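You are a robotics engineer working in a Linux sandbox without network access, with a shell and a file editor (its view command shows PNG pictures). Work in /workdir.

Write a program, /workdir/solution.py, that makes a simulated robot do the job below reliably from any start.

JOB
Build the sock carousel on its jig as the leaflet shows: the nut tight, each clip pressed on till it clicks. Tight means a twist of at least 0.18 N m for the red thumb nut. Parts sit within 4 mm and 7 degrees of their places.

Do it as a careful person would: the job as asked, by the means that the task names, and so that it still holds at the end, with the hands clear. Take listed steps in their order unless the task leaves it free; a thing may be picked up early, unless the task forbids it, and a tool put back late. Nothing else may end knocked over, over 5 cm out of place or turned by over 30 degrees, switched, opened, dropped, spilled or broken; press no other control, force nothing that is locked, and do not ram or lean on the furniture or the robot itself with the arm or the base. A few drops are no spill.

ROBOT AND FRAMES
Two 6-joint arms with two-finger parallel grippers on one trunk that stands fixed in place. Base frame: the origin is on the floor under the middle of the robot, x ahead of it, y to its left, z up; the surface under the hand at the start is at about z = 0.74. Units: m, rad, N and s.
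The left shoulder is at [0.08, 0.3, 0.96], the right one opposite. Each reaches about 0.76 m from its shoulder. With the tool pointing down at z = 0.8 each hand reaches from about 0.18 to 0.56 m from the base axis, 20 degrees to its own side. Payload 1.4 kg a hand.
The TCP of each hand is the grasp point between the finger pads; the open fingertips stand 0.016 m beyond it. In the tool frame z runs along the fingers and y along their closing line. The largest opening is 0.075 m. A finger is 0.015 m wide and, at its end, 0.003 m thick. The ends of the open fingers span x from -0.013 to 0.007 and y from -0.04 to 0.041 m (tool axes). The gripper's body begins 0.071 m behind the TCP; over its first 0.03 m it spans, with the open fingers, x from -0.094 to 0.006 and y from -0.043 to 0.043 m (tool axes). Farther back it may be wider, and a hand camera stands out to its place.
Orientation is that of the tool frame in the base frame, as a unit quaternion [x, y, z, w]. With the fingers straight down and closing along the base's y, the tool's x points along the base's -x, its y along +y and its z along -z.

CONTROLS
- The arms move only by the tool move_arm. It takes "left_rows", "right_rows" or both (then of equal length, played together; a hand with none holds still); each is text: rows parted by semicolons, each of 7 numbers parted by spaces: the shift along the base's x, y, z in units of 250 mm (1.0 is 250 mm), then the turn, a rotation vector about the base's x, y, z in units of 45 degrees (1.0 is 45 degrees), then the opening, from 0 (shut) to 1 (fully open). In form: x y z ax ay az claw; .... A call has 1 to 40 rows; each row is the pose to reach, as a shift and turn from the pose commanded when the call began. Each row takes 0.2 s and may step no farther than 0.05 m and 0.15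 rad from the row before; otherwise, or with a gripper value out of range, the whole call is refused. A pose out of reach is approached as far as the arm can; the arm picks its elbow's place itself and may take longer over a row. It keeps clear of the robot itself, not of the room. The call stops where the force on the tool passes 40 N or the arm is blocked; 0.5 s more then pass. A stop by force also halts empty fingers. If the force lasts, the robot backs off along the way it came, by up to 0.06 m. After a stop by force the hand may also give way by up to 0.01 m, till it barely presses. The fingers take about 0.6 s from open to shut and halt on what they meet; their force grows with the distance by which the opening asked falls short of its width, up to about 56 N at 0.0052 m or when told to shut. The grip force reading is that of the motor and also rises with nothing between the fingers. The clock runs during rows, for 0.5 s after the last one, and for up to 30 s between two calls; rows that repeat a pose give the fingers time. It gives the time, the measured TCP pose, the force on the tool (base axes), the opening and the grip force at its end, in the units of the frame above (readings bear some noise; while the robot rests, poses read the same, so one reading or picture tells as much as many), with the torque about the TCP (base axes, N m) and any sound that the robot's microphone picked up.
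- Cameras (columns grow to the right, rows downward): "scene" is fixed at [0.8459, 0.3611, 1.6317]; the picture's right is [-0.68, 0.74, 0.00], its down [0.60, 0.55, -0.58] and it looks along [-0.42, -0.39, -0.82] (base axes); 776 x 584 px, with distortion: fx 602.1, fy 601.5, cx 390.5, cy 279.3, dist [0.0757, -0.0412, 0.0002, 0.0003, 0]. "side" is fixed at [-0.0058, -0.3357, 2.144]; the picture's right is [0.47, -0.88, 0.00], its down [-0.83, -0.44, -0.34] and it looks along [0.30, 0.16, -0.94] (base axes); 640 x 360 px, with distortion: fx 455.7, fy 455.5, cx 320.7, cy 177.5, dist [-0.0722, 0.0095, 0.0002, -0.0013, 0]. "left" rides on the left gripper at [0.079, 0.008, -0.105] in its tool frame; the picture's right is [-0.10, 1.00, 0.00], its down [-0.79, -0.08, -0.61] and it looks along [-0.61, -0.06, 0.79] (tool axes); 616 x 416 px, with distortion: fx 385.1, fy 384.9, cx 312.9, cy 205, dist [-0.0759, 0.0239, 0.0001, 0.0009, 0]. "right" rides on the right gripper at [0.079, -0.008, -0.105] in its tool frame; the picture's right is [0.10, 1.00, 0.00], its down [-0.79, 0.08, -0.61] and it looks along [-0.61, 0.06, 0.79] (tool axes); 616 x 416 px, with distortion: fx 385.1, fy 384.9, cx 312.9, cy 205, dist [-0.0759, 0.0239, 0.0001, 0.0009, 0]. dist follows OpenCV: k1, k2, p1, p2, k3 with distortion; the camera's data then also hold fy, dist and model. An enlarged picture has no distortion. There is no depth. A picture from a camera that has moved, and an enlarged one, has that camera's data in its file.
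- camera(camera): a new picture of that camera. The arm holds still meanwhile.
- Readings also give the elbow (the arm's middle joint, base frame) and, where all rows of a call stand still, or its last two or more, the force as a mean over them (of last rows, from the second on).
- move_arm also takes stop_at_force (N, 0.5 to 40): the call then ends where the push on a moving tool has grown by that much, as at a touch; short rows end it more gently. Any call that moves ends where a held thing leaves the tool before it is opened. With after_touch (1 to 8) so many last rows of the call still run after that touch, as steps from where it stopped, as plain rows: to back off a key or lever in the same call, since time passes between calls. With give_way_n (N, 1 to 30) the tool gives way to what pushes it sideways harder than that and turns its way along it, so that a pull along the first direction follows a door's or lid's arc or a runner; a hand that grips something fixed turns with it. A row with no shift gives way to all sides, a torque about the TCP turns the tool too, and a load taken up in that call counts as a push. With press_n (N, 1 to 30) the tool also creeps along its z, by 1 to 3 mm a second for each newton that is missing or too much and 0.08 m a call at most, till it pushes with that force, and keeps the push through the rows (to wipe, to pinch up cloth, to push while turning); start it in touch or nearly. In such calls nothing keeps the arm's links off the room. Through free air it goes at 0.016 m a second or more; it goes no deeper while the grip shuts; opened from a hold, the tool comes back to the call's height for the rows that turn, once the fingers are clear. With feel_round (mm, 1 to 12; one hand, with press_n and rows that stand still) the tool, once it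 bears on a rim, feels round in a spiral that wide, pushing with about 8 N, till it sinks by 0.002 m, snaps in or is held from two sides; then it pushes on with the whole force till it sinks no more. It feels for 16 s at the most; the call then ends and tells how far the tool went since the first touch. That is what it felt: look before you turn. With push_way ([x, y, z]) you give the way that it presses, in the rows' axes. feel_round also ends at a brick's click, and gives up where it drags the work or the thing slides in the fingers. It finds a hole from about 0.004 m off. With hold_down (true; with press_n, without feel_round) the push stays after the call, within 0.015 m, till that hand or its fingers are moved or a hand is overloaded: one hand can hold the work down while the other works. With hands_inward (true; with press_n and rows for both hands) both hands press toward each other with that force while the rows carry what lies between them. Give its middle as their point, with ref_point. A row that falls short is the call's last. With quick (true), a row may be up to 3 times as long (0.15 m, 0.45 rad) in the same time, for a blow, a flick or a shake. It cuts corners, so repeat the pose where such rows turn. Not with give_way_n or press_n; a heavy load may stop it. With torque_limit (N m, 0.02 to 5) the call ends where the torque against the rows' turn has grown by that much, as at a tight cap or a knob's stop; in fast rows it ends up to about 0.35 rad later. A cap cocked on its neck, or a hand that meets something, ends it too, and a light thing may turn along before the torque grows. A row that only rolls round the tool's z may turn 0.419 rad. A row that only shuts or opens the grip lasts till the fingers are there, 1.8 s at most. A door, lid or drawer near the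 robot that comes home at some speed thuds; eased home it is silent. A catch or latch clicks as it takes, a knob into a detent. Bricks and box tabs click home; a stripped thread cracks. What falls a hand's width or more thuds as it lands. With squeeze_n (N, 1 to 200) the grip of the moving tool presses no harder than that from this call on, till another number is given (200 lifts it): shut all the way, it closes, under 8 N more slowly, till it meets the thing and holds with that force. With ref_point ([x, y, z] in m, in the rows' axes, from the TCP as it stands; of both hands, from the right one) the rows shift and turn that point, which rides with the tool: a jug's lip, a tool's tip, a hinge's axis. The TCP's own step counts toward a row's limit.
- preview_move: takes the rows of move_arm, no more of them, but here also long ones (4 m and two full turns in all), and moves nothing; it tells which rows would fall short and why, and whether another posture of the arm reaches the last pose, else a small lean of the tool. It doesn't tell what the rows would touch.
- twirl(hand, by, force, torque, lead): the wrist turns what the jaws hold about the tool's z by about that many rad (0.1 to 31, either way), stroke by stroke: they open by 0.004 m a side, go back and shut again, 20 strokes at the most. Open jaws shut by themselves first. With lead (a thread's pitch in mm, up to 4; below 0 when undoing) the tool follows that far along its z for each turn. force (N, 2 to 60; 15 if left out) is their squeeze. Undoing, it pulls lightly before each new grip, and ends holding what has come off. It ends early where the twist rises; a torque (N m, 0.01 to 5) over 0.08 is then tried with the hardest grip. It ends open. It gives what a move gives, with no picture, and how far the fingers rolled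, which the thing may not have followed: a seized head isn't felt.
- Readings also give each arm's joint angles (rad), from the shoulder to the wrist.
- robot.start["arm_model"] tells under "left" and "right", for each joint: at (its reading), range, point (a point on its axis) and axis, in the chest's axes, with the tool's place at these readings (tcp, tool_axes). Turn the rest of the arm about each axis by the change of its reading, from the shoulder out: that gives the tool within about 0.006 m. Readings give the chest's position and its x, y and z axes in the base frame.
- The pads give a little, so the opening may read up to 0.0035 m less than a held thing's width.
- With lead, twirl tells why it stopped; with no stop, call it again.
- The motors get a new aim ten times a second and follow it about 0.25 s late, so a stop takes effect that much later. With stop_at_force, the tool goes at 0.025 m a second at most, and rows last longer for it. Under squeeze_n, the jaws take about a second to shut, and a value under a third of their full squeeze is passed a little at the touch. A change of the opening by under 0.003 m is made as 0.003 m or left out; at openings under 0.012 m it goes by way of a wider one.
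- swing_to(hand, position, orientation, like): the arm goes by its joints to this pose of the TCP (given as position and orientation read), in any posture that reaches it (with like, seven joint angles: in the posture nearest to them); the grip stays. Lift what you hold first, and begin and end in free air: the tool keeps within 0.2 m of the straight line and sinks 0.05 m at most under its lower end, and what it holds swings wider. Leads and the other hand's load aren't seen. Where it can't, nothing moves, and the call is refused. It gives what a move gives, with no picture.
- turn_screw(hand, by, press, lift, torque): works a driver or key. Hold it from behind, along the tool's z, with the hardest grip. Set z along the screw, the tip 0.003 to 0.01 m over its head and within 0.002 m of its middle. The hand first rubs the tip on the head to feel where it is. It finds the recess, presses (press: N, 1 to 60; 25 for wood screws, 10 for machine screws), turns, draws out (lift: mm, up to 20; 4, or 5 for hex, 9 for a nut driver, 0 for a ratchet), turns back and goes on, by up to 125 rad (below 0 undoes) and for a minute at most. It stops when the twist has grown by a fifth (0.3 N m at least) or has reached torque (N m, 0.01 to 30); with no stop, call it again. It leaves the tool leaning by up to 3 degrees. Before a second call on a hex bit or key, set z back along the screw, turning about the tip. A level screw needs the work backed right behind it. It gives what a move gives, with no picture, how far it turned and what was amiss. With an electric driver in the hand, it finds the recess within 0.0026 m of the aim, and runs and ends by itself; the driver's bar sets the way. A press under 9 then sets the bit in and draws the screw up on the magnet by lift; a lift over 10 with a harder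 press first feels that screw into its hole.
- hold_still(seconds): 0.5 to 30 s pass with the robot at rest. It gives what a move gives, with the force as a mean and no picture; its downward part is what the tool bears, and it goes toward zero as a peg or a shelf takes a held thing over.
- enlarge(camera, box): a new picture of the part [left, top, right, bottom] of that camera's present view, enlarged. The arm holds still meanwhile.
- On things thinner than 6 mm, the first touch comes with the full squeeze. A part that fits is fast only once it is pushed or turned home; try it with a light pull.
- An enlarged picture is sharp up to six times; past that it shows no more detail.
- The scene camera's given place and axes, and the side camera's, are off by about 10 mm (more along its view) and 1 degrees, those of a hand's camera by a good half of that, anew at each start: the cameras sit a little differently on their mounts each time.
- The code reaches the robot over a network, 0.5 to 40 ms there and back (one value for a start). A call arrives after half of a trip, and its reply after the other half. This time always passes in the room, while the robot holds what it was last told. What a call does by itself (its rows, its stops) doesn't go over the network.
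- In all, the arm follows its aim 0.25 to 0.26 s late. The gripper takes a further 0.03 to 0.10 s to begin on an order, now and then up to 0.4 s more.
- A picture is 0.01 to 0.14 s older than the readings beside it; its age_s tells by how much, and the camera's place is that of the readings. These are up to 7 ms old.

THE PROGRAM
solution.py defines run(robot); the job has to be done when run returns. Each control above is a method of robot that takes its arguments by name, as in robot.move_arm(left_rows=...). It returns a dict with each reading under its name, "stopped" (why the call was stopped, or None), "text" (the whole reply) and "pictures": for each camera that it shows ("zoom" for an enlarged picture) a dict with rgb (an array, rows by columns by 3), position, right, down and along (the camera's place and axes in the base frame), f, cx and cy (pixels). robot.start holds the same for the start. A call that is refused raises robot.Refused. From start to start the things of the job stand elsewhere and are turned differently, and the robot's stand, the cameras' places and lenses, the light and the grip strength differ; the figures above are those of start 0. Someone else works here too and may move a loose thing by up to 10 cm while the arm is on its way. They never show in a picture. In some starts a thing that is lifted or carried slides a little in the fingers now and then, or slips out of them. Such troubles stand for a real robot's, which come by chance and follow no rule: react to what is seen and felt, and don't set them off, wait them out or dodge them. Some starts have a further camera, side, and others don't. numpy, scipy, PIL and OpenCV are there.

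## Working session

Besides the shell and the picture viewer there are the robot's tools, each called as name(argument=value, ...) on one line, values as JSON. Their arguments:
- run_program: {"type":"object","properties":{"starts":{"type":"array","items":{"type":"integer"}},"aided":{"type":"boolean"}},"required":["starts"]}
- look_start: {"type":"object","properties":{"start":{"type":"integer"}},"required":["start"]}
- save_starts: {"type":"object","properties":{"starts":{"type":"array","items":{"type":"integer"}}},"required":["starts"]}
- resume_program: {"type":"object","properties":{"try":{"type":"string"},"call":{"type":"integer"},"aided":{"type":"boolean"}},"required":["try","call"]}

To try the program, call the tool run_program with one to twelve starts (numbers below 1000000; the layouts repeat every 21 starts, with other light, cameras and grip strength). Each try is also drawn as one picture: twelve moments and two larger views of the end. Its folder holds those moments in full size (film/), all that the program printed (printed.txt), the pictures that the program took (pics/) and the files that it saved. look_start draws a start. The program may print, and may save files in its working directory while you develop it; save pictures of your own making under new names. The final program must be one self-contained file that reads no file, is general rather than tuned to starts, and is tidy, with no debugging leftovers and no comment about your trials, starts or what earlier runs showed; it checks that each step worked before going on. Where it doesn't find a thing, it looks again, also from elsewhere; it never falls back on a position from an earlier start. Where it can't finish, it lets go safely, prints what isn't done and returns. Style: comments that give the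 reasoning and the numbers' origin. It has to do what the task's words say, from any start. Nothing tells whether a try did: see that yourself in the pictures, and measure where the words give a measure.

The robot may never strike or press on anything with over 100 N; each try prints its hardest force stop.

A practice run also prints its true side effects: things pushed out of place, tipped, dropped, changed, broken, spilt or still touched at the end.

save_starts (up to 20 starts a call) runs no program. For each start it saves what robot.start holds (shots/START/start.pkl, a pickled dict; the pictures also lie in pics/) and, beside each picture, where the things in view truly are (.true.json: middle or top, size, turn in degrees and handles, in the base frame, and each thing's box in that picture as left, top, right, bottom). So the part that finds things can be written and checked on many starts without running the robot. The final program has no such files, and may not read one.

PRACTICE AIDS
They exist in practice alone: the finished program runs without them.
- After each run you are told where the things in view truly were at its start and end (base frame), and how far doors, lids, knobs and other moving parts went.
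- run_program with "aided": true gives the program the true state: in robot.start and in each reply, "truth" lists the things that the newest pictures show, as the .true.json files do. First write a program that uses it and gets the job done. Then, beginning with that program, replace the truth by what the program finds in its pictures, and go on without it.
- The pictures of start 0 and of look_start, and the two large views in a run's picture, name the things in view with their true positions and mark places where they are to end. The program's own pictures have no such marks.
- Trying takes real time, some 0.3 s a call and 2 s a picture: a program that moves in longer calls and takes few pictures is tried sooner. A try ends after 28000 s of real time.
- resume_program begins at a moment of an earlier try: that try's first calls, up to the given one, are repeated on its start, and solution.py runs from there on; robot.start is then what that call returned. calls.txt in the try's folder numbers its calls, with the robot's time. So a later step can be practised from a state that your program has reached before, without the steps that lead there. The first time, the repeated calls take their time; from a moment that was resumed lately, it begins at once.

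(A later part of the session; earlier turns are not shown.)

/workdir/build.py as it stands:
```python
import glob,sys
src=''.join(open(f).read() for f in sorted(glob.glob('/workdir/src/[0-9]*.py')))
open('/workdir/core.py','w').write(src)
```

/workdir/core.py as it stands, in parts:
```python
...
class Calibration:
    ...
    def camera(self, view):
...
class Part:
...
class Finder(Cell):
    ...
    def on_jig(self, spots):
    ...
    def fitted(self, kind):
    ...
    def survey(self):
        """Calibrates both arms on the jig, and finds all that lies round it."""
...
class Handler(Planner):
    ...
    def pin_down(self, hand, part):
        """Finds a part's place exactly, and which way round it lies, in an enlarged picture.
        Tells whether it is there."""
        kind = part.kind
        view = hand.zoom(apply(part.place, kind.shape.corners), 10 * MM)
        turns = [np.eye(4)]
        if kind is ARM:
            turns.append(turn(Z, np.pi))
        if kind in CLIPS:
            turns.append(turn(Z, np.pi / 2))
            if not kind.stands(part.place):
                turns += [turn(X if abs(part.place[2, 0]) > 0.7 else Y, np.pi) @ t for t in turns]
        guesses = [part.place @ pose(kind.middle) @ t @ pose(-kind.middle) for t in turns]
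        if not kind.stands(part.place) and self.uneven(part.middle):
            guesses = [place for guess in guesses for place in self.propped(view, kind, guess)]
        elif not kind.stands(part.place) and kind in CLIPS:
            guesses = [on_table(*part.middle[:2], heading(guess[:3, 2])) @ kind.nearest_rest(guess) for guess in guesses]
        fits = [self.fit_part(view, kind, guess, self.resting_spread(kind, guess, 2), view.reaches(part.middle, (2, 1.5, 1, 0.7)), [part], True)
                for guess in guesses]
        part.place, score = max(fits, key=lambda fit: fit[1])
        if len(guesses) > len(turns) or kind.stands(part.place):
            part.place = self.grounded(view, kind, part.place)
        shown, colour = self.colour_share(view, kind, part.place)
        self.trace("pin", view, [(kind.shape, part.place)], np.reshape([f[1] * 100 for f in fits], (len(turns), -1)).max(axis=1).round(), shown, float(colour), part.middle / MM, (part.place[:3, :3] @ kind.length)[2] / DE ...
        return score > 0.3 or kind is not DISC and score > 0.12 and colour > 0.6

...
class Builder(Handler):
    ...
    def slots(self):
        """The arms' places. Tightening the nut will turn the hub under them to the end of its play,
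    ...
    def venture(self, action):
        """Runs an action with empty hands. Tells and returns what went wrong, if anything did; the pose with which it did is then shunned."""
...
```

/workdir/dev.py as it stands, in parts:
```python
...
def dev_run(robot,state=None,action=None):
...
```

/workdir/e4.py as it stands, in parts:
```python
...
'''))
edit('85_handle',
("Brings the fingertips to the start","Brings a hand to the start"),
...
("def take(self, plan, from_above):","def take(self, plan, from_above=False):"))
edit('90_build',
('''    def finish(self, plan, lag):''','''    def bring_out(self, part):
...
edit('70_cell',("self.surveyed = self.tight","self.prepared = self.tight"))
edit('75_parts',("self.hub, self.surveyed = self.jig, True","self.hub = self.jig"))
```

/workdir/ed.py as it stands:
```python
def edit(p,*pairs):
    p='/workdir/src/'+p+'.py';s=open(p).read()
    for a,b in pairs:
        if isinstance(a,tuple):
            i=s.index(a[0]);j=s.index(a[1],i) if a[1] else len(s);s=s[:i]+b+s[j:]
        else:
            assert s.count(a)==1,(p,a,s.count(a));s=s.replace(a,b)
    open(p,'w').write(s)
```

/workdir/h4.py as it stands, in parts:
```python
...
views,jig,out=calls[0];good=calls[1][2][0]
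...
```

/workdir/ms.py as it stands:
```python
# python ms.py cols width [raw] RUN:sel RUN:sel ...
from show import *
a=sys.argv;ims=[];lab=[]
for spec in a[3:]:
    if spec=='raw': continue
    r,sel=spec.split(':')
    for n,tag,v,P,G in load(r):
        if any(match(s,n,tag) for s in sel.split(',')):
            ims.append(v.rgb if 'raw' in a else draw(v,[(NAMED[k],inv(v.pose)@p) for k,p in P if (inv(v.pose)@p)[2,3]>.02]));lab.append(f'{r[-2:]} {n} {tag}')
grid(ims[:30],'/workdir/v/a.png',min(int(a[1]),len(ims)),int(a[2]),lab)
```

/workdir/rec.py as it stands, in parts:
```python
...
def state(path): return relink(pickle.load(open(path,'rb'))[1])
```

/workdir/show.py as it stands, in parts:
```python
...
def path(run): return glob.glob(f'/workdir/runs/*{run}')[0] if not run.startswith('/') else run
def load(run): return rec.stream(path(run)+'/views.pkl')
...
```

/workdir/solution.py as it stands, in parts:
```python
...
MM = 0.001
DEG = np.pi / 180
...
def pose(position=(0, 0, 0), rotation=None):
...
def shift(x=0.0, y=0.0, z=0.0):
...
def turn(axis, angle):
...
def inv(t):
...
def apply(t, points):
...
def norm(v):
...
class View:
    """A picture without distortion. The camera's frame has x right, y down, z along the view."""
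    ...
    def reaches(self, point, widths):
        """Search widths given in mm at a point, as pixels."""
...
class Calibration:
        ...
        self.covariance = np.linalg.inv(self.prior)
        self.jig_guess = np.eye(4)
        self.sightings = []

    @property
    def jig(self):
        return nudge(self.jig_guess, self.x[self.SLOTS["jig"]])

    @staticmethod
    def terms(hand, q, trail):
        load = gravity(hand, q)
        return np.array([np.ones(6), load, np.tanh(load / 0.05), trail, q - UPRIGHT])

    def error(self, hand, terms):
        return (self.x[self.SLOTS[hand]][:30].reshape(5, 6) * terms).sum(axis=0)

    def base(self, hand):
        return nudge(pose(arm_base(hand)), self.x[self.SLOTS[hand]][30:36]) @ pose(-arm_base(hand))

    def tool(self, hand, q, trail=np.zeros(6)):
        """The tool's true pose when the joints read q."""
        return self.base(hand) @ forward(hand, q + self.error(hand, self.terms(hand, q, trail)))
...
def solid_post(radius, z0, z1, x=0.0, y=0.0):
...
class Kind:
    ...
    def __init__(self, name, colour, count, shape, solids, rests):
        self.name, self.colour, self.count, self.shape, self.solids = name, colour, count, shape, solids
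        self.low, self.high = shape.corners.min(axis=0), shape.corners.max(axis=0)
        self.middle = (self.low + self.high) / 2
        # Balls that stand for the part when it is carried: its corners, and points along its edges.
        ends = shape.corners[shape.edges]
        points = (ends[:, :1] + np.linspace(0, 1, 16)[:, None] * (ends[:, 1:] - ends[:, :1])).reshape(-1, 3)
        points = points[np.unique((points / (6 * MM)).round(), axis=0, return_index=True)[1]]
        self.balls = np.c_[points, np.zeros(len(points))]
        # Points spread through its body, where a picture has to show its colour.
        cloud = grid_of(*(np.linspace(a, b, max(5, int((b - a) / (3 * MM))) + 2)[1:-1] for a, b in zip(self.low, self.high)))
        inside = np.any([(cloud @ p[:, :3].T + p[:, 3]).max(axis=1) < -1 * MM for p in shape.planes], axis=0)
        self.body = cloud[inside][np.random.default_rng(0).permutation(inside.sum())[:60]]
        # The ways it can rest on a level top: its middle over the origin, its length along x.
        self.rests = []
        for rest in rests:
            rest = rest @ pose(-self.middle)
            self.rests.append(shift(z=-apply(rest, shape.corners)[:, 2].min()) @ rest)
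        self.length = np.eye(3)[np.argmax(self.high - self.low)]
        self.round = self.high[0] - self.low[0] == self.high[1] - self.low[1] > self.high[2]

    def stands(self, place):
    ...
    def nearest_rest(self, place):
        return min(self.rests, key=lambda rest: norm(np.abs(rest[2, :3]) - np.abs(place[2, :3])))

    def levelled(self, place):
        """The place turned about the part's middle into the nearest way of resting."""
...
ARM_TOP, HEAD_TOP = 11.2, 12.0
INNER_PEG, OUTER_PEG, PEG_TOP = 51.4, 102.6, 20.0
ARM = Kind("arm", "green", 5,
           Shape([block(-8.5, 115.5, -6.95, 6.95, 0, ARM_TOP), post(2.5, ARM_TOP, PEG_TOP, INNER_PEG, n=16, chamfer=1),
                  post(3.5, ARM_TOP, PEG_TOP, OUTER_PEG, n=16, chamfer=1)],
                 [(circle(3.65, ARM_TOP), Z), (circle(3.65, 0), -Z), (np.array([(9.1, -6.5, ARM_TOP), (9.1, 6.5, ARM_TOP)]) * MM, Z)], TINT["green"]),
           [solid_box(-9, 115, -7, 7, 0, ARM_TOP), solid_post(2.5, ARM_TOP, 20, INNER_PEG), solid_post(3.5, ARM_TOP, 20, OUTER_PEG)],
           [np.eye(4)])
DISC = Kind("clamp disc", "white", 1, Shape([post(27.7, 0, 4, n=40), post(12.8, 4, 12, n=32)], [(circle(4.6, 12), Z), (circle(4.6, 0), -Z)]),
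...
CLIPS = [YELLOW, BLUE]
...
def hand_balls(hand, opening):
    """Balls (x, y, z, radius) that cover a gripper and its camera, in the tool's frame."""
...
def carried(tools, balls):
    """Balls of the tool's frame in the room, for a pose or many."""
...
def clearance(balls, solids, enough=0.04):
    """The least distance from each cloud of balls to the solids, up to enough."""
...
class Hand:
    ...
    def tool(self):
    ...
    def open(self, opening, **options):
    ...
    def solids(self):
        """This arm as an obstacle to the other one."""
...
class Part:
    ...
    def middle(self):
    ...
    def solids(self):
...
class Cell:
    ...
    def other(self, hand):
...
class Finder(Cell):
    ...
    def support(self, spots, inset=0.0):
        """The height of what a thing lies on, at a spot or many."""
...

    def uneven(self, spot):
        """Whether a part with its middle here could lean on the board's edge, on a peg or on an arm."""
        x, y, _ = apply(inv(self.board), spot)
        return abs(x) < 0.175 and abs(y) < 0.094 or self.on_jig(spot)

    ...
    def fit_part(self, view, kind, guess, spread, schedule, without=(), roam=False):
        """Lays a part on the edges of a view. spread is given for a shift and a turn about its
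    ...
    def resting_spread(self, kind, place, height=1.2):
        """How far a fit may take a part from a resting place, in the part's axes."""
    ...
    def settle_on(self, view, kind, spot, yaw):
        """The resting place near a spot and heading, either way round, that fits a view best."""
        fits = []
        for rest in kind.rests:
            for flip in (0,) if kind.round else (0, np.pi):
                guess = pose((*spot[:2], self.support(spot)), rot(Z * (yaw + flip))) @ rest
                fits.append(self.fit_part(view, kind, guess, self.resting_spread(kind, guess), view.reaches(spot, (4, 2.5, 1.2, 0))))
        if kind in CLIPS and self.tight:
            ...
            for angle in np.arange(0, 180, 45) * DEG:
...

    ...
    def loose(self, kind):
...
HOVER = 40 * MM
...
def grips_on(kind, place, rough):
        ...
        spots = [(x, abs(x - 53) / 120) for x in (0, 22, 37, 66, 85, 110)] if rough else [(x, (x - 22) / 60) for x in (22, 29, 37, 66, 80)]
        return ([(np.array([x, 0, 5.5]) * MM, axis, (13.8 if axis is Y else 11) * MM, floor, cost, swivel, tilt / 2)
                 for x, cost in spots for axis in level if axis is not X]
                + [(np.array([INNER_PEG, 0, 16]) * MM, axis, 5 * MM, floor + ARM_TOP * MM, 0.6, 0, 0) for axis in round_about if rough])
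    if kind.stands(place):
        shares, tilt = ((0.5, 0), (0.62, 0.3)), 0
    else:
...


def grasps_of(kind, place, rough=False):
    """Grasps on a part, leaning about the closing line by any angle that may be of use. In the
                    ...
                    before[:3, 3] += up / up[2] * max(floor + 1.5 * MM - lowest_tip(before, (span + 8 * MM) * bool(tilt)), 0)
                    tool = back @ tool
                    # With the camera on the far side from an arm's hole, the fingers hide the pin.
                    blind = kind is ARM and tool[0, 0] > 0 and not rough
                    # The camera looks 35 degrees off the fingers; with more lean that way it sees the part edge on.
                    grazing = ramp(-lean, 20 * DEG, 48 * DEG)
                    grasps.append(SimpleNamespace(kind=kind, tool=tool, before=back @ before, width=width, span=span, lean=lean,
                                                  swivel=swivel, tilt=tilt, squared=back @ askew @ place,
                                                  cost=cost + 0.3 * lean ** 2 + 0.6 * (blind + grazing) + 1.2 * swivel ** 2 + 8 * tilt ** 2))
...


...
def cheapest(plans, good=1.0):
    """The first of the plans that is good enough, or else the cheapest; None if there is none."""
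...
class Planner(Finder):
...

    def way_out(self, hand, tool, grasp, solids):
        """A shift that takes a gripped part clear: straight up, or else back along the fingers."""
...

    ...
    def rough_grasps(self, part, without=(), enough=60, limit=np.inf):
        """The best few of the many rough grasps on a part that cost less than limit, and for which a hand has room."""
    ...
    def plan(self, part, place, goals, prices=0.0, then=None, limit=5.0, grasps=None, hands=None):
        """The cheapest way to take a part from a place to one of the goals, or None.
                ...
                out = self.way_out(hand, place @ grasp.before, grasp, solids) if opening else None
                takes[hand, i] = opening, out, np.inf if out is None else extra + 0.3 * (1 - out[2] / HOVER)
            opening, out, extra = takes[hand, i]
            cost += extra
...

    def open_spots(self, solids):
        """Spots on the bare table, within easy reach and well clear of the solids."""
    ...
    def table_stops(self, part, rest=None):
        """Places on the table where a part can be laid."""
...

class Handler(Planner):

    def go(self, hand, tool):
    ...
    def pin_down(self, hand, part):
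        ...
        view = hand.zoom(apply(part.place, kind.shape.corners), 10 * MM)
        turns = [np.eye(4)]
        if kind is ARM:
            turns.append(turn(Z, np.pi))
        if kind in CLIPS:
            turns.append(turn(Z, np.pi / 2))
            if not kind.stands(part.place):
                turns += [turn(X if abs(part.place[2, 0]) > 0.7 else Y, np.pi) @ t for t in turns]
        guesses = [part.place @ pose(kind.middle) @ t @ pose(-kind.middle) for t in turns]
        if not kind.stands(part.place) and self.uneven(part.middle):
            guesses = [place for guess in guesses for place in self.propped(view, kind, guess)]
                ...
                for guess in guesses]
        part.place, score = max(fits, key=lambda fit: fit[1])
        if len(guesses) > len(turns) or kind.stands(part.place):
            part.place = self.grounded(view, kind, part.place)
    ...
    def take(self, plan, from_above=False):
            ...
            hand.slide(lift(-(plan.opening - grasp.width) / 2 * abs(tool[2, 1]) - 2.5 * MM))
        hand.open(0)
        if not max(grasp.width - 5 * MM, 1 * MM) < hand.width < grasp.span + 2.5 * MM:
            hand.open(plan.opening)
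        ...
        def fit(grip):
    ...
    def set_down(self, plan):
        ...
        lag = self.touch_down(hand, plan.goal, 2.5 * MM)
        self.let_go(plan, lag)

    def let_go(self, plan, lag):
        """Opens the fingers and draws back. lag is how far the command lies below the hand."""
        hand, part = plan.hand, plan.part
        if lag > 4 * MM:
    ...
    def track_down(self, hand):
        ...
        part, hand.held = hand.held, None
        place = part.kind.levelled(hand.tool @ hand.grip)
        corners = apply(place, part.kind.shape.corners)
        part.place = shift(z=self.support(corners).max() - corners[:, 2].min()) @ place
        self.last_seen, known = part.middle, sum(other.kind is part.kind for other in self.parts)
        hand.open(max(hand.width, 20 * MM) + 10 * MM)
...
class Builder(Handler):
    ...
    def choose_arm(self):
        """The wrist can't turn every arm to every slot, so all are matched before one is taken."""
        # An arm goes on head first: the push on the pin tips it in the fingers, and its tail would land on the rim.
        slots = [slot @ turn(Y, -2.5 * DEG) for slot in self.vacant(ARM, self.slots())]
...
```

```bash
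cd /workdir && cp -r src src_bak_046 && cp solution.py sol_046.py && PYTHONPATH=. python - <<'E'
from ed import edit
edit('45_things',
('''        return min(self.rests, key=lambda rest: norm(np.abs(rest[2, :3]) - np.abs(place[2, :3])))
''','''        return min(self.rests, key=lambda rest: norm(np.abs(rest[2, :3]) - np.abs(place[2, :3])) - 0.01 * rest[2, :3] @ place[2, :3])

    def fallen(self, place):
        """Whether this is an arm that lies on its side, as it may after a drop."""
        return self is ARM and abs(place[2, 1]) > 0.7

    def resting_at(self, place, floor):
        """The place moved up or down till the part's lowest corner is at that height."""
        return shift(z=floor - apply(place, self.shape.corners)[:, 2].min()) @ place
'''),
('''solid_post(3.5, ARM_TOP, 20, OUTER_PEG)],
           [np.eye(4)])''','''solid_post(3.5, ARM_TOP, 20, OUTER_PEG)],
           [np.eye(4), turn(X, 90 * DEG), turn(X, -90 * DEG)])'''),
('''        self.rests = []
        for rest in rests:
            rest = rest @ pose(-self.middle)
            self.rests.append(shift(z=-apply(rest, shape.corners)[:, 2].min()) @ rest)
''','''        self.rests = [self.resting_at(rest @ pose(-self.middle), 0) for rest in rests]
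'''))
edit('75_parts',
('''        for rest in kind.rests:
            for flip in''','''        # Whether an arm lies on its side shows only in an enlarged picture, so that is left for later.
        for rest in (rest for rest in kind.rests if not kind.fallen(rest)):
            for flip in'''),
('''    def uneven(self, spot):''','''    def landed(self, kind, place):
        """Where a part that is let go in this place will come to rest."""
        place = kind.levelled(place)
        return kind.resting_at(place, self.support(apply(place, kind.shape.corners)).max())

    def uneven(self, spot):'''))
edit('80_plan',
('''        return ([(np.array([x, 0, 5.5]) * MM, axis, (13.8 if axis is Y else 11) * MM, floor, cost, swivel, tilt / 2)
                 for x, cost in spots for axis in level if axis is not X]
                + [(np.array([INNER_PEG, 0, 16]) * MM, axis, 5 * MM, floor + ARM_TOP * MM, 0.6, 0, 0) for axis in round_about if rough])
''','''        # A peg that lies level is taken at its very end, for the leaning fingertips to stay clear of the bar.
        pegs = [(PEG_TOP + 0.5, X, 0)] if kind.fallen(place) else [(16, axis, ARM_TOP) for axis in round_about]
        return ([(np.array([x, 0, 5.5]) * MM, axis, (13.8 if axis is Y else 11) * MM, floor, cost, swivel, tilt / 2)
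                 for x, cost in spots for axis in level if axis is not X]
                + [(np.array([INNER_PEG, 0, z]) * MM, axis, 5 * MM, floor + under * MM, 0.6, 0, 0) for z, axis, under in pegs if rough])
'''),
('''                    tool = back @ tool
''','''                    tool = back @ tool
                    if kind.fallen(place) and axis is X and tool[2, 2] > -0.45:
                        # Fingers that don't lean toward the bar, by 30 degrees at least, would land on it.
                        continue
'''),
('''swivel=swivel, tilt=tilt, squared=back @ askew @ place,''','''swivel=swivel, tilt=tilt, rough=rough, squared=back @ askew @ place,'''),
('''    def way_out(self, hand, tool, grasp, solids):''','''    @staticmethod
    def pinches(hand, tool, grasp, solids):
        """Whether the closing fingers would meet a neighbour of the part, too."""
        return any(clearance(carried(tool, hand_balls(hand.name, width)), solids[1:]) < 0 for width in (grasp.width, grasp.span + 6 * MM))

    def way_out(self, hand, tool, grasp, solids):'''),
('''                takes[hand, i] = opening, out, np.inf if out is None else extra + 0.3 * (1 - out[2] / HOVER)
''','''                extra += np.inf if out is None else 0.3 * (1 - out[2] / HOVER) + self.pinches(hand, place @ grasp.before, grasp, solids)
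                takes[hand, i] = opening, out, extra
'''),
('''    def open_spots(self, solids):''','''    def plan_righting(self, arm):
        """A plan for an arm that lies on its side: it is taken by a peg and rolled by 70 degrees, which is about as
        far as a hand can lean to and fro over the table. That is 30 degrees past its tipping point, so it drops
        upright when it is let go. Where there is no room for that, it is first moved as it lies."""
        tipped = ARM.resting_at(turn(X, np.sign(arm.place[2, 1]) * 20 * DEG) @ ARM.rests[0], 0)
        by_peg = [grasp for grasp in grasps_of(ARM, arm.place, True) if grasp.width < 6 * MM]
        return (self.plan(arm, arm.place, self.table_stops(arm, tipped), then=lambda _: 0.0, grasps=by_peg)
                or self.plan(arm, arm.place, self.table_stops(arm), then=lambda _: 0.0, limit=8.0, grasps=self.rough_grasps(arm)))

    def open_spots(self, solids):'''))
edit('85_handle',
('''class Handler(Planner):
''','''def lookalikes(kind, place):
    """The ways of lying that are hard to tell from this one in a picture from afar."""
    if kind is ARM:
        bar, floor = pose((ARM.middle[0], 0, ARM_TOP / 2 * MM)), apply(place, ARM.shape.corners)[:, 2].min()
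        places = [place @ bar @ turn(X, roll * DEG) @ turn(Z, flip) @ inv(bar) for roll in range(0, 360, 90) for flip in (0, np.pi)]
        return [ARM.resting_at(other, floor) for other in places if other[2, 2] > -0.5]
    turns = [np.eye(4)]
    if kind in CLIPS:
        turns.append(turn(Z, np.pi / 2))
        if not kind.stands(place):
            turns += [turn(X if abs(place[2, 0]) > 0.7 else Y, np.pi) @ t for t in turns]
    return [place @ pose(kind.middle) @ t @ pose(-kind.middle) for t in turns]


class Handler(Planner):
'''),
('''        turns = [np.eye(4)]
        if kind is ARM:
            turns.append(turn(Z, np.pi))
        if kind in CLIPS:
            turns.append(turn(Z, np.pi / 2))
            if not kind.stands(part.place):
                turns += [turn(X if abs(part.place[2, 0]) > 0.7 else Y, np.pi) @ t for t in turns]
        guesses = [part.place @ pose(kind.middle) @ t @ pose(-kind.middle) for t in turns]
''','''        guesses = ways = lookalikes(kind, part.place)
'''),
('''        part.place, score = max(fits, key=lambda fit: fit[1])
        if len(guesses) > len(turns) or''','''        # An arm seldom lies on its side, so that takes a clearly better fit.
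        part.place, score = max(fits, key=lambda fit: fit[1] - 0.1 * kind.fallen(fit[0]))
        if len(guesses) > len(ways) or'''),
('(len(turns), -1)','(len(ways), -1)'),
('''        hand.open(0)
        self.trace("take"''','''        if grasp.rough:
            # A light squeeze comes first: a hard one shoots out what the tapered fingertips catch by a corner.
            hand.open(0, squeeze_n=10)
        hand.open(0, **({"squeeze_n": 200} if grasp.rough else {}))
        self.trace("take"'''),
('''        if not max(grasp.width - 5 * MM, 1 * MM) < hand.width''','''        # The pads give by about 1 mm on an arm's flat sides; one that lies on its side measures 2.7 mm less.
        least = grasp.width - (2.2 if part.kind is ARM and not grasp.rough else 5) * MM
        if not max(least, 1 * MM) < hand.width'''),
('''        self.let_go(plan, lag)

    def let_go''','''        self.let_go(plan, lag)
        if plan.part.kind is ARM:
            plan.part.place = self.landed(ARM, plan.goal)

    def let_go'''),
('''        place = part.kind.levelled(hand.tool @ hand.grip)
        corners = apply(place, part.kind.shape.corners)
        part.place = shift(z=self.support(corners).max() - corners[:, 2].min()) @ place
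''','''        part.place = self.landed(part.kind, hand.tool @ hand.grip)
'''))
edit('90_build',
('''        # An arm goes on head first:''','''        if fallen := [arm for arm in self.loose(ARM) if ARM.fallen(arm.place)]:
            return cheapest((self.plan_righting(arm) for arm in fallen), np.inf)
        # An arm goes on head first:'''))
E
python build.py && cat > t_side.py <<'E'
from show import *
import time
OUT=[]
for run in sys.argv[1:]:
    c=rec.state(path(run)+'/end.pkl');c.parts=[]
    for n,tag,v,P,G in load(run):
        if tag=='pin' and P[0][0]=='arm':
            w=View.__new__(View);w.__dict__.update(v.__dict__);w.tones=View(dict(rgb=v.rgb,position=[0,0,0],right=X,down=Y,along=Z,f=1,cx=1,cy=1)).tones
            t=time.time();gs=lookalikes(ARM,P[0][1])
            f=[c.fit_part(w,ARM,g,c.resting_spread(ARM,g,2),w.reaches(apply(g,ARM.middle),(2,1.5,1,.7)),[],True) for g in gs]
            up=max(s for p,s in f if not ARM.fallen(p));sd=max(s for p,s in f if ARM.fallen(p))
            print(f'{run[-3:]}:{n} {up:.2f}/{sd:.2f}{"!!" if sd>up else ""}',end='  ',flush=True)
    print(round(time.time()-t,1))
E
export OMP_NUM_THREADS=1; (timeout 100 python t_side.py 044_start70 044_start71 044_start72 044_start74 044_start75 044_start76 > o1.txt 2>&1 &) ; timeout 100 python t_side.py 044_start79 044_start80 044_start83 044_start94 044_start99 044_start106; cat o1.txt; awk '$1>=215 && $1<=228' runs/046_start499/calls.txt | tr '\n' ';'
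```

```text
t79:92 0.68/0.56  t79:114 0.88/0.48  t79:143 0.84/0.58  t79:165 0.84/0.52  t79:197 0.75/0.53  t79:222 0.51/0.37  t79:227 0.74/0.51  t79:231 0.69/0.40  t79:265 0.78/0.79!!  0.8
t80:89 0.89/0.46  t80:115 0.71/0.36  t80:136 0.68/0.36  t80:158 0.66/0.61  t80:161 0.75/0.31  t80:164 0.74/0.39  t80:167 0.89/0.44  t80:190 0.57/0.47  t80:207 0.86/0.53  0.9
t83:88 0.72/0.37  t83:136 0.73/0.43  t83:161 0.85/0.43  t83:185 0.80/0.27  t83:207 0.80/0.56  t83:213 0.63/0.63!!  t83:234 0.80/0.25  t83:258 0.79/0.39  t83:276 0.89/0.54  0.9
t94:88 0.81/0.37  t94:111 0.66/0.35  t94:134 0.77/0.38  t94:159 0.82/0.71  t94:183 0.94/0.55  0.8
t99:115 0.79/0.42  t99:143 0.62/0.36  t99:162 0.92/0.45  t99:186 0.92/0.48  t99:211 0.78/0.27  t99:215 0.73/0.26  t99:293 0.83/0.30  0.9
106:110 0.51/0.27  106:141 0.48/0.29  106:173 0.49/0.27  106:249 0.54/0.37  106:282 0.55/0.29  106:330 0.52/0.44  106:361 0.52/0.31  106:405 0.75/0.56  106:428 0.82/0.41  106:450 0.76/0.36  106:482 0.75/0.59  106:501 0.58/0.22  106:521 0.72/0.56  106:539 0.76/0.43  0.8
t70:89 0.75/0.41  t70:121 0.56/0.42  t70:144 0.83/0.62  t70:176 0.80/0.44  t70:207 0.62/0.41  t70:225 0.90/0.74  0.9
t71:90 0.70/0.24  t71:118 0.78/0.79!!  t71:142 0.64/0.39  t71:161 0.87/0.61  t71:184 0.79/0.17  t71:188 0.43/0.40  t71:192 0.65/0.53  t71:196 0.66/0.24  t71:200 0.82/0.49  t71:217 0.90/0.61  0.8
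t72:87 0.64/0.45  t72:112 0.71/0.39  t72:137 0.80/0.43  t72:158 0.90/0.44  t72:211 0.84/0.40  0.8
t74:99 0.67/0.36  t74:124 0.82/0.62  t74:145 0.96/0.77  t74:166 0.93/0.69  t74:186 0.45/0.40  t74:203 0.90/0.57  1.1
t75:105 0.82/0.58  t75:126 0.69/0.51  t75:155 0.72/0.38  t75:191 0.85/0.55  t75:212 0.85/0.60  t75:223 0.77/0.56  t75:227 0.90/0.59  0.8
t76:84 0.88/0.59  t76:105 0.89/0.63  t76:126 0.66/0.30  t76:147 0.71/0.28  t76:172 0.69/0.63  t76:189 0.54/0.39  0.9
215 366.2 s move_arm;216 367.1 s move_arm;217 368.3 s move_arm;218 369.4 s move_arm;219 370.4 s move_arm;220 373.8 s move_arm;221 373.9 s camera;222 375.7 s move_arm;223 380.3 s move_arm;224 380.3 s camera;225 380.6 s enlarge;226 381.8 s move_arm;227 383.1 s move_arm;228 383.8 s move_arm;
```

```bash
cd /workdir && cat > solution.py <<'E'
import sys,os
os.environ['OMP_NUM_THREADS']='1'
sys.path.insert(0,'/workdir')
from dev import *
def act(c):
    c.survey()
    c.parts=[p for p in c.parts if not (p.kind is ARM and c.on_jig(p.middle))]
    for s in c.slots():
        m=apply(s,ARM.middle)
        if norm(m[:2]-[.441,-.222])>.03:
            p=Part(ARM,s);p.fitted=True;p.sharp=np.inf;c.parts.append(p)
    c.prepared=True
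    print([(p.kind.name,(p.middle*1000).round()) for p in c.parts if p.kind is ARM])
    for k in range(3):
        c.trace('step',None,'arm')
        if len(c.fitted(ARM))==5: break
        print(c.venture(c.fit_arm))
def run(robot):
    dev_run(robot,action=act)
E
```

```text
(no output)
```

resume_program(try="046_start499", call=221)

```text
start 499: the program crashed; ended at 374 s after 0 calls; force stops 0; side effects: none; picture: runs/047_start499/film.png
truly, at the start (base frame, m): carousel arm middle [0.278, 0.015, 0.75], turned 168.0 degrees; carousel arm middle [0.531, 0.092, 0.75], turned 171.0 degrees; carousel arm middle [0.318, 0.299, 0.75], turned -87.0 degrees; carousel arm middle [0.318, 0.168, 0.75], turned -171.0 degrees; carousel arm middle [0.471, 0.298, 0.75], turned -116.0 degrees; clamp disc middle [0.278, 0.085, 0.746], turned -98.0 degrees; red thumb nut middle [0.435, 0.072, 0.748], turned -90.0 degrees; yellow sock clip middle [0.327, -0.419, 0.758], turned 125.0 degrees; yellow sock clip middle [0.533, -0.304, 0.746], turned -90.0 degrees; yellow sock clip middle [0.275, -0.311, 0.746], turned 28.0 degrees; yellow sock clip middle [0.304, -0.244, 0.746], turned -66.0 degrees; yellow sock clip middle [0.602, -0.204, 0.746], turned -26.0 degrees; blue sock clip middle [0.582, -0.522, 0.748], turned 146.0 degrees; blue sock clip middle [0.446, -0.448, 0.76], turned -174.0 degrees; blue sock clip middle [0.289, -0.565, 0.748], turned -35.0 degrees; blue sock clip middle [0.601, -0.454, 0.748], turned -152.0 degrees
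truly, at the end (base frame, m): carousel arm middle [0.487, -0.154, 0.83], turned -3.0 degrees; carousel arm middle [0.351, -0.193, 0.83], turned -148.0 degrees; carousel arm middle [0.439, -0.082, 0.83], turned 68.0 degrees; carousel arm middle [0.448, 0.077, 0.747], turned 155.0 degrees; carousel arm middle [0.355, -0.106, 0.83], turned 140.0 degrees; clamp disc middle [0.278, 0.085, 0.746], turned -98.0 degrees; red thumb nut middle [0.439, 0.111, 0.748], turned -89.0 degrees; yellow sock clip middle [0.327, -0.419, 0.758], turned 125.0 degrees; yellow sock clip middle [0.533, -0.304, 0.746], turned -90.0 degrees; yellow sock clip middle [0.275, -0.311, 0.746], turned 28.0 degrees; yellow sock clip middle [0.304, -0.244, 0.746], turned -66.0 degrees; yellow sock clip middle [0.602, -0.204, 0.746], turned -26.0 degrees; blue sock clip middle [0.582, -0.522, 0.748], turned 146.0 degrees; blue sock clip middle [0.446, -0.448, 0.76], turned -174.0 degrees; blue sock clip middle [0.289, -0.565, 0.748], turned -35.0 degrees; blue sock clip middle [0.601, -0.454, 0.748], turned -152.0 degrees
Traceback (most recent call last):
  File "solution.py", line 19, in run
    dev_run(robot,action=act)
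    ~~~~~~~^^^^^^^^^^^^^^^^^^
  File "/workdir/dev.py", line 74, in dev_run
    c=rec.load(state,robot) if state else Builder(rec.Rec(robot));c.robot.note=tr.line
                                          ~~~~~~~^^^^^^^^^^^^^^^^
  File "/workdir/core.py", line 1125, in __init__
    self.hands = {name: Hand(robot, name, self.calibration) for name in SIDE}
                        ~~~~^^^^^^^^^^^^^^^^^^^^^^^^^^^^^^^
  File "/workdir/core.py", line 958, in __init__
    self.any_view = View(robot.start["pictures"][name], name)
                         ~~~~~~~~~~~~~~~~~~~~~~~^^^^^^
KeyError: 'left'
```

```bash
cd /workdir && python - <<'E'
s=open('solution.py').read()
s=s.replace("    dev_run(robot,action=act)","""    for k in ('scene','side','left','right'):
        try: robot.start['pictures'][k]=robot.camera(camera=k)['pictures'][k]
        except robot.Refused: pass
    dev_run(robot,action=act)""")
open('solution.py','w').write(s)
E
```

```text
(no output)
```

resume_program(try="046_start499", call=221)

```text
start 499: the program ran to its end; ended at 797 s after 301 calls; force stops 0; side effects: none; picture: runs/048_start499/film.png
truly, at the start (base frame, m): carousel arm middle [0.278, 0.015, 0.75], turned 168.0 degrees; carousel arm middle [0.531, 0.092, 0.75], turned 171.0 degrees; carousel arm middle [0.318, 0.299, 0.75], turned -87.0 degrees; carousel arm middle [0.318, 0.168, 0.75], turned -171.0 degrees; carousel arm middle [0.471, 0.298, 0.75], turned -116.0 degrees; clamp disc middle [0.278, 0.085, 0.746], turned -98.0 degrees; red thumb nut middle [0.435, 0.072, 0.748], turned -90.0 degrees; yellow sock clip middle [0.327, -0.419, 0.758], turned 125.0 degrees; yellow sock clip middle [0.533, -0.304, 0.746], turned -90.0 degrees;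 yellow sock clip middle [0.275, -0.311, 0.746], turned 28.0 degrees; yellow sock clip middle [0.304, -0.244, 0.746], turned -66.0 degrees; yellow sock clip middle [0.602, -0.204, 0.746], turned -26.0 degrees; blue sock clip middle [0.582, -0.522, 0.748], turned 146.0 degrees; blue sock clip middle [0.446, -0.448, 0.76], turned -174.0 degrees; blue sock clip middle [0.289, -0.565, 0.748], turned -35.0 degrees; blue sock clip middle [0.601, -0.454, 0.748], turned -152.0 degrees
truly, at the end (base frame, m): carousel arm middle [0.487, -0.154, 0.83], turned -3.0 degrees; carousel arm middle [0.351, -0.193, 0.83], turned -148.0 degrees; carousel arm middle [0.439, -0.082, 0.83], turned 68.0 degrees; carousel arm middle [0.271, 0.394, 0.747], turned -120.0 degrees; carousel arm middle [0.355, -0.106, 0.83], turned 140.0 degrees; clamp disc middle [0.278, 0.085, 0.746], turned -98.0 degrees; red thumb nut middle [0.439, 0.111, 0.748], turned -89.0 degrees; yellow sock clip middle [0.327, -0.419, 0.758], turned 125.0 degrees; yellow sock clip middle [0.533, -0.304, 0.746], turned -90.0 degrees; yellow sock clip middle [0.275, -0.311, 0.746], turned 28.0 degrees; yellow sock clip middle [0.304, -0.244, 0.746], turned -66.0 degrees; yellow sock clip middle [0.602, -0.204, 0.746], turned -26.0 degrees; blue sock clip middle [0.582, -0.522, 0.748], turned 146.0 degrees; blue sock clip middle [0.446, -0.448, 0.76], turned -174.0 degrees; blue sock clip middle [0.289, -0.565, 0.748], turned -35.0 degrees; blue sock clip middle [0.601, -0.454, 0.748], turned -152.0 degrees
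[('arm', array([447.,  81., 750.])), ('arm', array([ 488., -153.,  830.])), ('arm', array([439., -81., 830.])), ('arm', array([ 355., -105.,  830.])), ('arm', array([ 352., -193.,  830.]))]
Setback: the fingers didn't close on the arm
the fingers didn't close on the arm
Setback: no arm could be fetched
no arm could be fetched
Setback: no arm could be fetched
no arm could be fetched
[4, 0, 0, 0, 0] 297 calls, wall 497 cpu 59 ["165 the fingers didn't close on the arm", '229 no arm could be fetched', '297 no arm could be fetched']
```

```bash
cd /workdir; awk '$1>85' runs/048_start499/trace.txt | grep -v seen | cut -c1-170 | head -70; ls runs/048_start499; python ms.py 5 390 048_start499:pin@80-200,held@80-200
```

```text
112 fixed [ 413.4 -150.6  820. ] [ -20.2 -287.6]
112 step arm sim 537 wall 194 cpu 19
112 plan arm True 1.136 right [-30.   0.   0.] [61.4  0.  18. ] 0.03 [446.7  80.8 749.9] [ 420.2 -170.5  820. ]
116 pin [27. 24. 66. 71. 72. 76.] 0.85 1.0 [443.7  85.7 748.1] 1.033
116 plan arm False 0.137 left [-6.  0.  0.] [37.5 10.6  5.5] 0.027 [443.7  85.7 748.2] [398.1 348.7 746.9]
121 pin [82. 79. 74. 67. 19. 30.] 0.817 1.0 [443.8  89.9 753.5] 1.041
125 take [-0.9 -0.3  0.4  0.   0.3 -0.3] 0.011 52.9 [ 0.3 -1.1  0.9]
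128 held 0.62 [0.4 0.2 1.2 0.  0.7 0.4] 10.8 0.0
131 set [-0.2  0.1  4.7  0.2 -0.  -0.1] 8.235 [ 1.  -1.1  6.5]
135 plan arm False 0.108 left [0. 0. 0.] [66.5 10.   5.5] 0.027 [380.  400.  746.9] [286.5 410.  746.9]
139 pin [73. 76. 74. 78. 41. 32.] 0.7 1.0 [381.  381.1 751.9] 0.82
139 plan arm False 0.932 left [-30.   0.   0.] [51.4 11.1 25.1] 0.021 [381.  381.1 751.9] [406.5 320.  742.4]
143 pin [ 8.  8.  8.  9. 19.  4.] 1.0 0.846 [369.4 374.4 760. ] 1.888
143 plan arm True 0.611 left [-36.   0.   0.] [16.5  0.  17.7] 0.03 [369.4 374.4 760. ] [ 420.2 -170.5  820. ]
149 plan arm True 0.605 left [-36.   0.   0.] [16.5  0.  17.7] 0.03 [378.5 391.4 749.7] [ 420.2 -170.5  820. ]
153 pin [18. 20. 53. 54. 48. 47.] 1.0 1.0 [375.  391.3 745.3] 0.893
153 plan arm False 0.926 left [-30.   0.   0.] [ 51.4 -11.1  25.1] 0.021 [375.  391.3 747.9] [366.5 400.  742.4]
157 pin [51. 46.  7.  6. 42. 42.] 1.0 0.982 [378.4 385.2 759.6] 0.63
163 take [ 3.2  1.8  0.6 -0.1 -0.6  0.3] 0.0 0.1 [-0.1 -0.3  0. ]
165 TROUBLE the fingers didn't close on the arm
165 step arm sim 620 wall 285 cpu 29
165 plan arm False 1.917 left [-30.   0.   0.] [ 51.4 -11.1  25.1] 0.021 [378.4 385.  748.6] [246.5 320.  742.4]
168 pin [31. 33. 43. 42. 25. 28.] 1.0 0.933 [373.2 393.  753. ] 1.278
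168 plan arm True 0.607 left [-36.   0.   0.] [16.5  0.  17.7] 0.03 [373.2 393.  753. ] [ 420.2 -170.5  820. ]
172 pin [ 9. 11. 35. 40. 43. 35.] 1.0 1.0 [385.  396.9 745.1] 0.458
172 plan arm False 0.108 left [0. 0. 0.] [ 66.5 -10.    5.5] 0.027 [385.  396.9 747.5] [326.5 390.  746.9]
176 pin [77. 79. 33. 24. 67. 73.] 0.733 1.0 [380.7 408.8 757.2] -0.221
176 plan arm False 0.108 left [0. 0. 0.] [66.5 10.   5.5] 0.027 [380.7 408.8 757.2] [326.5 290.  746.9]
180 pin [63. 76. 74. 80. 32.  1.] 0.617 1.0 [383.7 383.7 754.4] 0.822
180 plan arm False 1.897 left [-30.   0.   0.] [51.4 11.1 25.1] 0.021 [383.7 383.7 754.4] [326.5 280.  742.4]
184 pin [22. 20. 25. 24. 21.  9.] 1.0 0.537 [379.1 398.3 757.2] 0.824
184 plan arm True 0.605 left [-36.   0.   0.] [16.5  0.  17.7] 0.03 [371.  380.7 750.8] [ 420.2 -170.5  820. ]
190 plan arm True 0.605 left [-36.   0.   0.] [16.5  0.  17.7] 0.03 [380.3 396.6 749.9] [ 420.2 -170.5  820. ]
193 pin [27. 29. 63. 64. 64. 65.] 1.0 0.994 [387.9 393.  747.6] 0.571
195 plan arm False 0.108 left [0. 0. 0.] [65.5 10.   5.5] 0.027 [387.9 393.  747.6] [530.  266.5 746.9]
199 pin [70. 70. 66. 67. 32. 32.] 1.0 0.997 [386.1 394.1 749.9] -0.199
206 take [-1.5  0.2 -1.9 -0.3  0.2  0. ] 0.011 53.0 [-1.7 -1.6  0.4]
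209 held 0.51 [-0.2  0.9  1.8  0.4  1.6 -0.5] 11.0 0.0
212 set [-1.6 -1.3  1.7  0.   0.4 -0.1] 5.184 [-0.3 -0.7  1.8]
216 plan arm False 0.108 left [0. 0. 0.] [66.5 10.   5.5] 0.027 [540.  320.  746.9] [246.5 170.  746.9]
220 pin [54. 54. 48. 56. 35. 34.] 1.0 0.983 [531.9 319.4 759.3] -0.137
223 plan arm False 0.897 left [-30.   0.   0.] [51.4 11.1 25.1] 0.021 [530.8 317.5 748.6] [366.5 360.  742.4]
227 pin [57. 59. 62. 65. 27. 29.] 1.0 0.998 [538.  319.4 748.5] 0.135
229 TROUBLE no arm could be fetched
229 step arm sim 703 wall 385 cpu 42
229 plan arm False 0.108 left [0. 0. 0.] [66.5 10.   5.5] 0.027 [538.4 319.9 747.2] [286.5 250.  746.9]
233 pin [69. 73. 73. 75. 41. 28.] 0.8 1.0 [530.  310.5 753.6] 1.05
233 plan arm False 1.411 left [-48.   0.   0.] [51.4  9.5 27.6] 0.021 [530.  310.5 753.6] [366.5 200.  742.4]
241 plan arm True 1.503 left [-36.   0.   0.] [16.5  0.  17.7] 0.03 [531.3 320.3 750.1] [ 420.2 -170.5  820. ]
245 pin [20. 21. 57. 57. 55. 54.] 1.0 1.0 [528.9 321.2 746.4] 0.807
245 plan arm False 1.897 left [-30.   0.   0.] [51.4 11.1 25.1] 0.021 [528.9 321.2 748. ] [326.5 280.  742.4]
249 pin [29. 31. 42. 44. 35. 34.] 1.0 0.952 [526.5 325.2 752.4] 0.619
249 plan arm False 0.0 left [0. 0. 0.] [22.5  0.  17. ] 0.03 [526.5 325.2 752.4] [333.7 106.8 740. ]
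253 pin [ 0.  1. 53. 52. 58. 52.] 1.0 0.983 [538.3 322.8 752. ] 1.363
253 plan arm False 0.133 left [0. 0. 0.] [ 66.5 -10.    5.5] 0.027 [538.3 322.8 752. ] [366.5 310.  746.9]
257 pin [69. 73. 31. 12. 38. 69.] 0.75 1.0 [539.2 332.5 754.2] -0.446
257 plan arm False 0.147 left [0. 0. 4.] [65.5 10.   5.5] 0.028 [539.2 332.5 754.2] [295.4 441.3 746.9]
261 pin [35. 34. 72. 71. 63. 65.] 1.0 1.0 [536.5 322.3 749.3] -0.151
268 take [-2.6 -0.2 -3.7  0.1 -0.   0. ] 0.011 51.1 [ 0.   0.1 -0.4]
272 held 0.63 [-1.6  0.2 -1.6  0.2 -0.3  0.1] 11.0 0.0
275 set [ 0.4  0.4  1.   0.  -0.2  0.2] 4.506 [-2.  -1.4  5.7]
279 plan arm False 0.108 left [0. 0. 0.] [65.5 10.   5.5] 0.027 [260.  400.  746.9] [330.   66.5 746.9]
283 pin [53. 54. 53. 53. 27. 26.] 1.0 0.967 [263.6 400.7 754.2] 1.232
285 plan arm False 0.108 left [0. 0. 0.] [ 66.5 -10.    5.5] 0.027 [263.3 401.4 749.3] [246.5 350.  746.9]
289 pin [62. 61. 25. 25. 63. 58.] 1.0 0.969 [272.  398.6 754.4] 1.181
291 plan arm False 0.682 left [30.  0.  0.] [51.4 10.2 25.9] 0.021 [271.3 398.6 749. ] [380.   66.5 742.4]
295 pin [62. 61. 65. 66. 38. 39.] 1.0 0.984 [263.6 399.  749.1] -1.423
297 TROUBLE no arm could be fetched
calls.txt
end.pkl
film
film.png
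log.pkl
pics
printed.txt
solution.py
state112.pkl
state165.pkl
state229.pkl
trace.txt
trouble165.pkl
trouble229.pkl
trouble297.pkl
views.pkl
```

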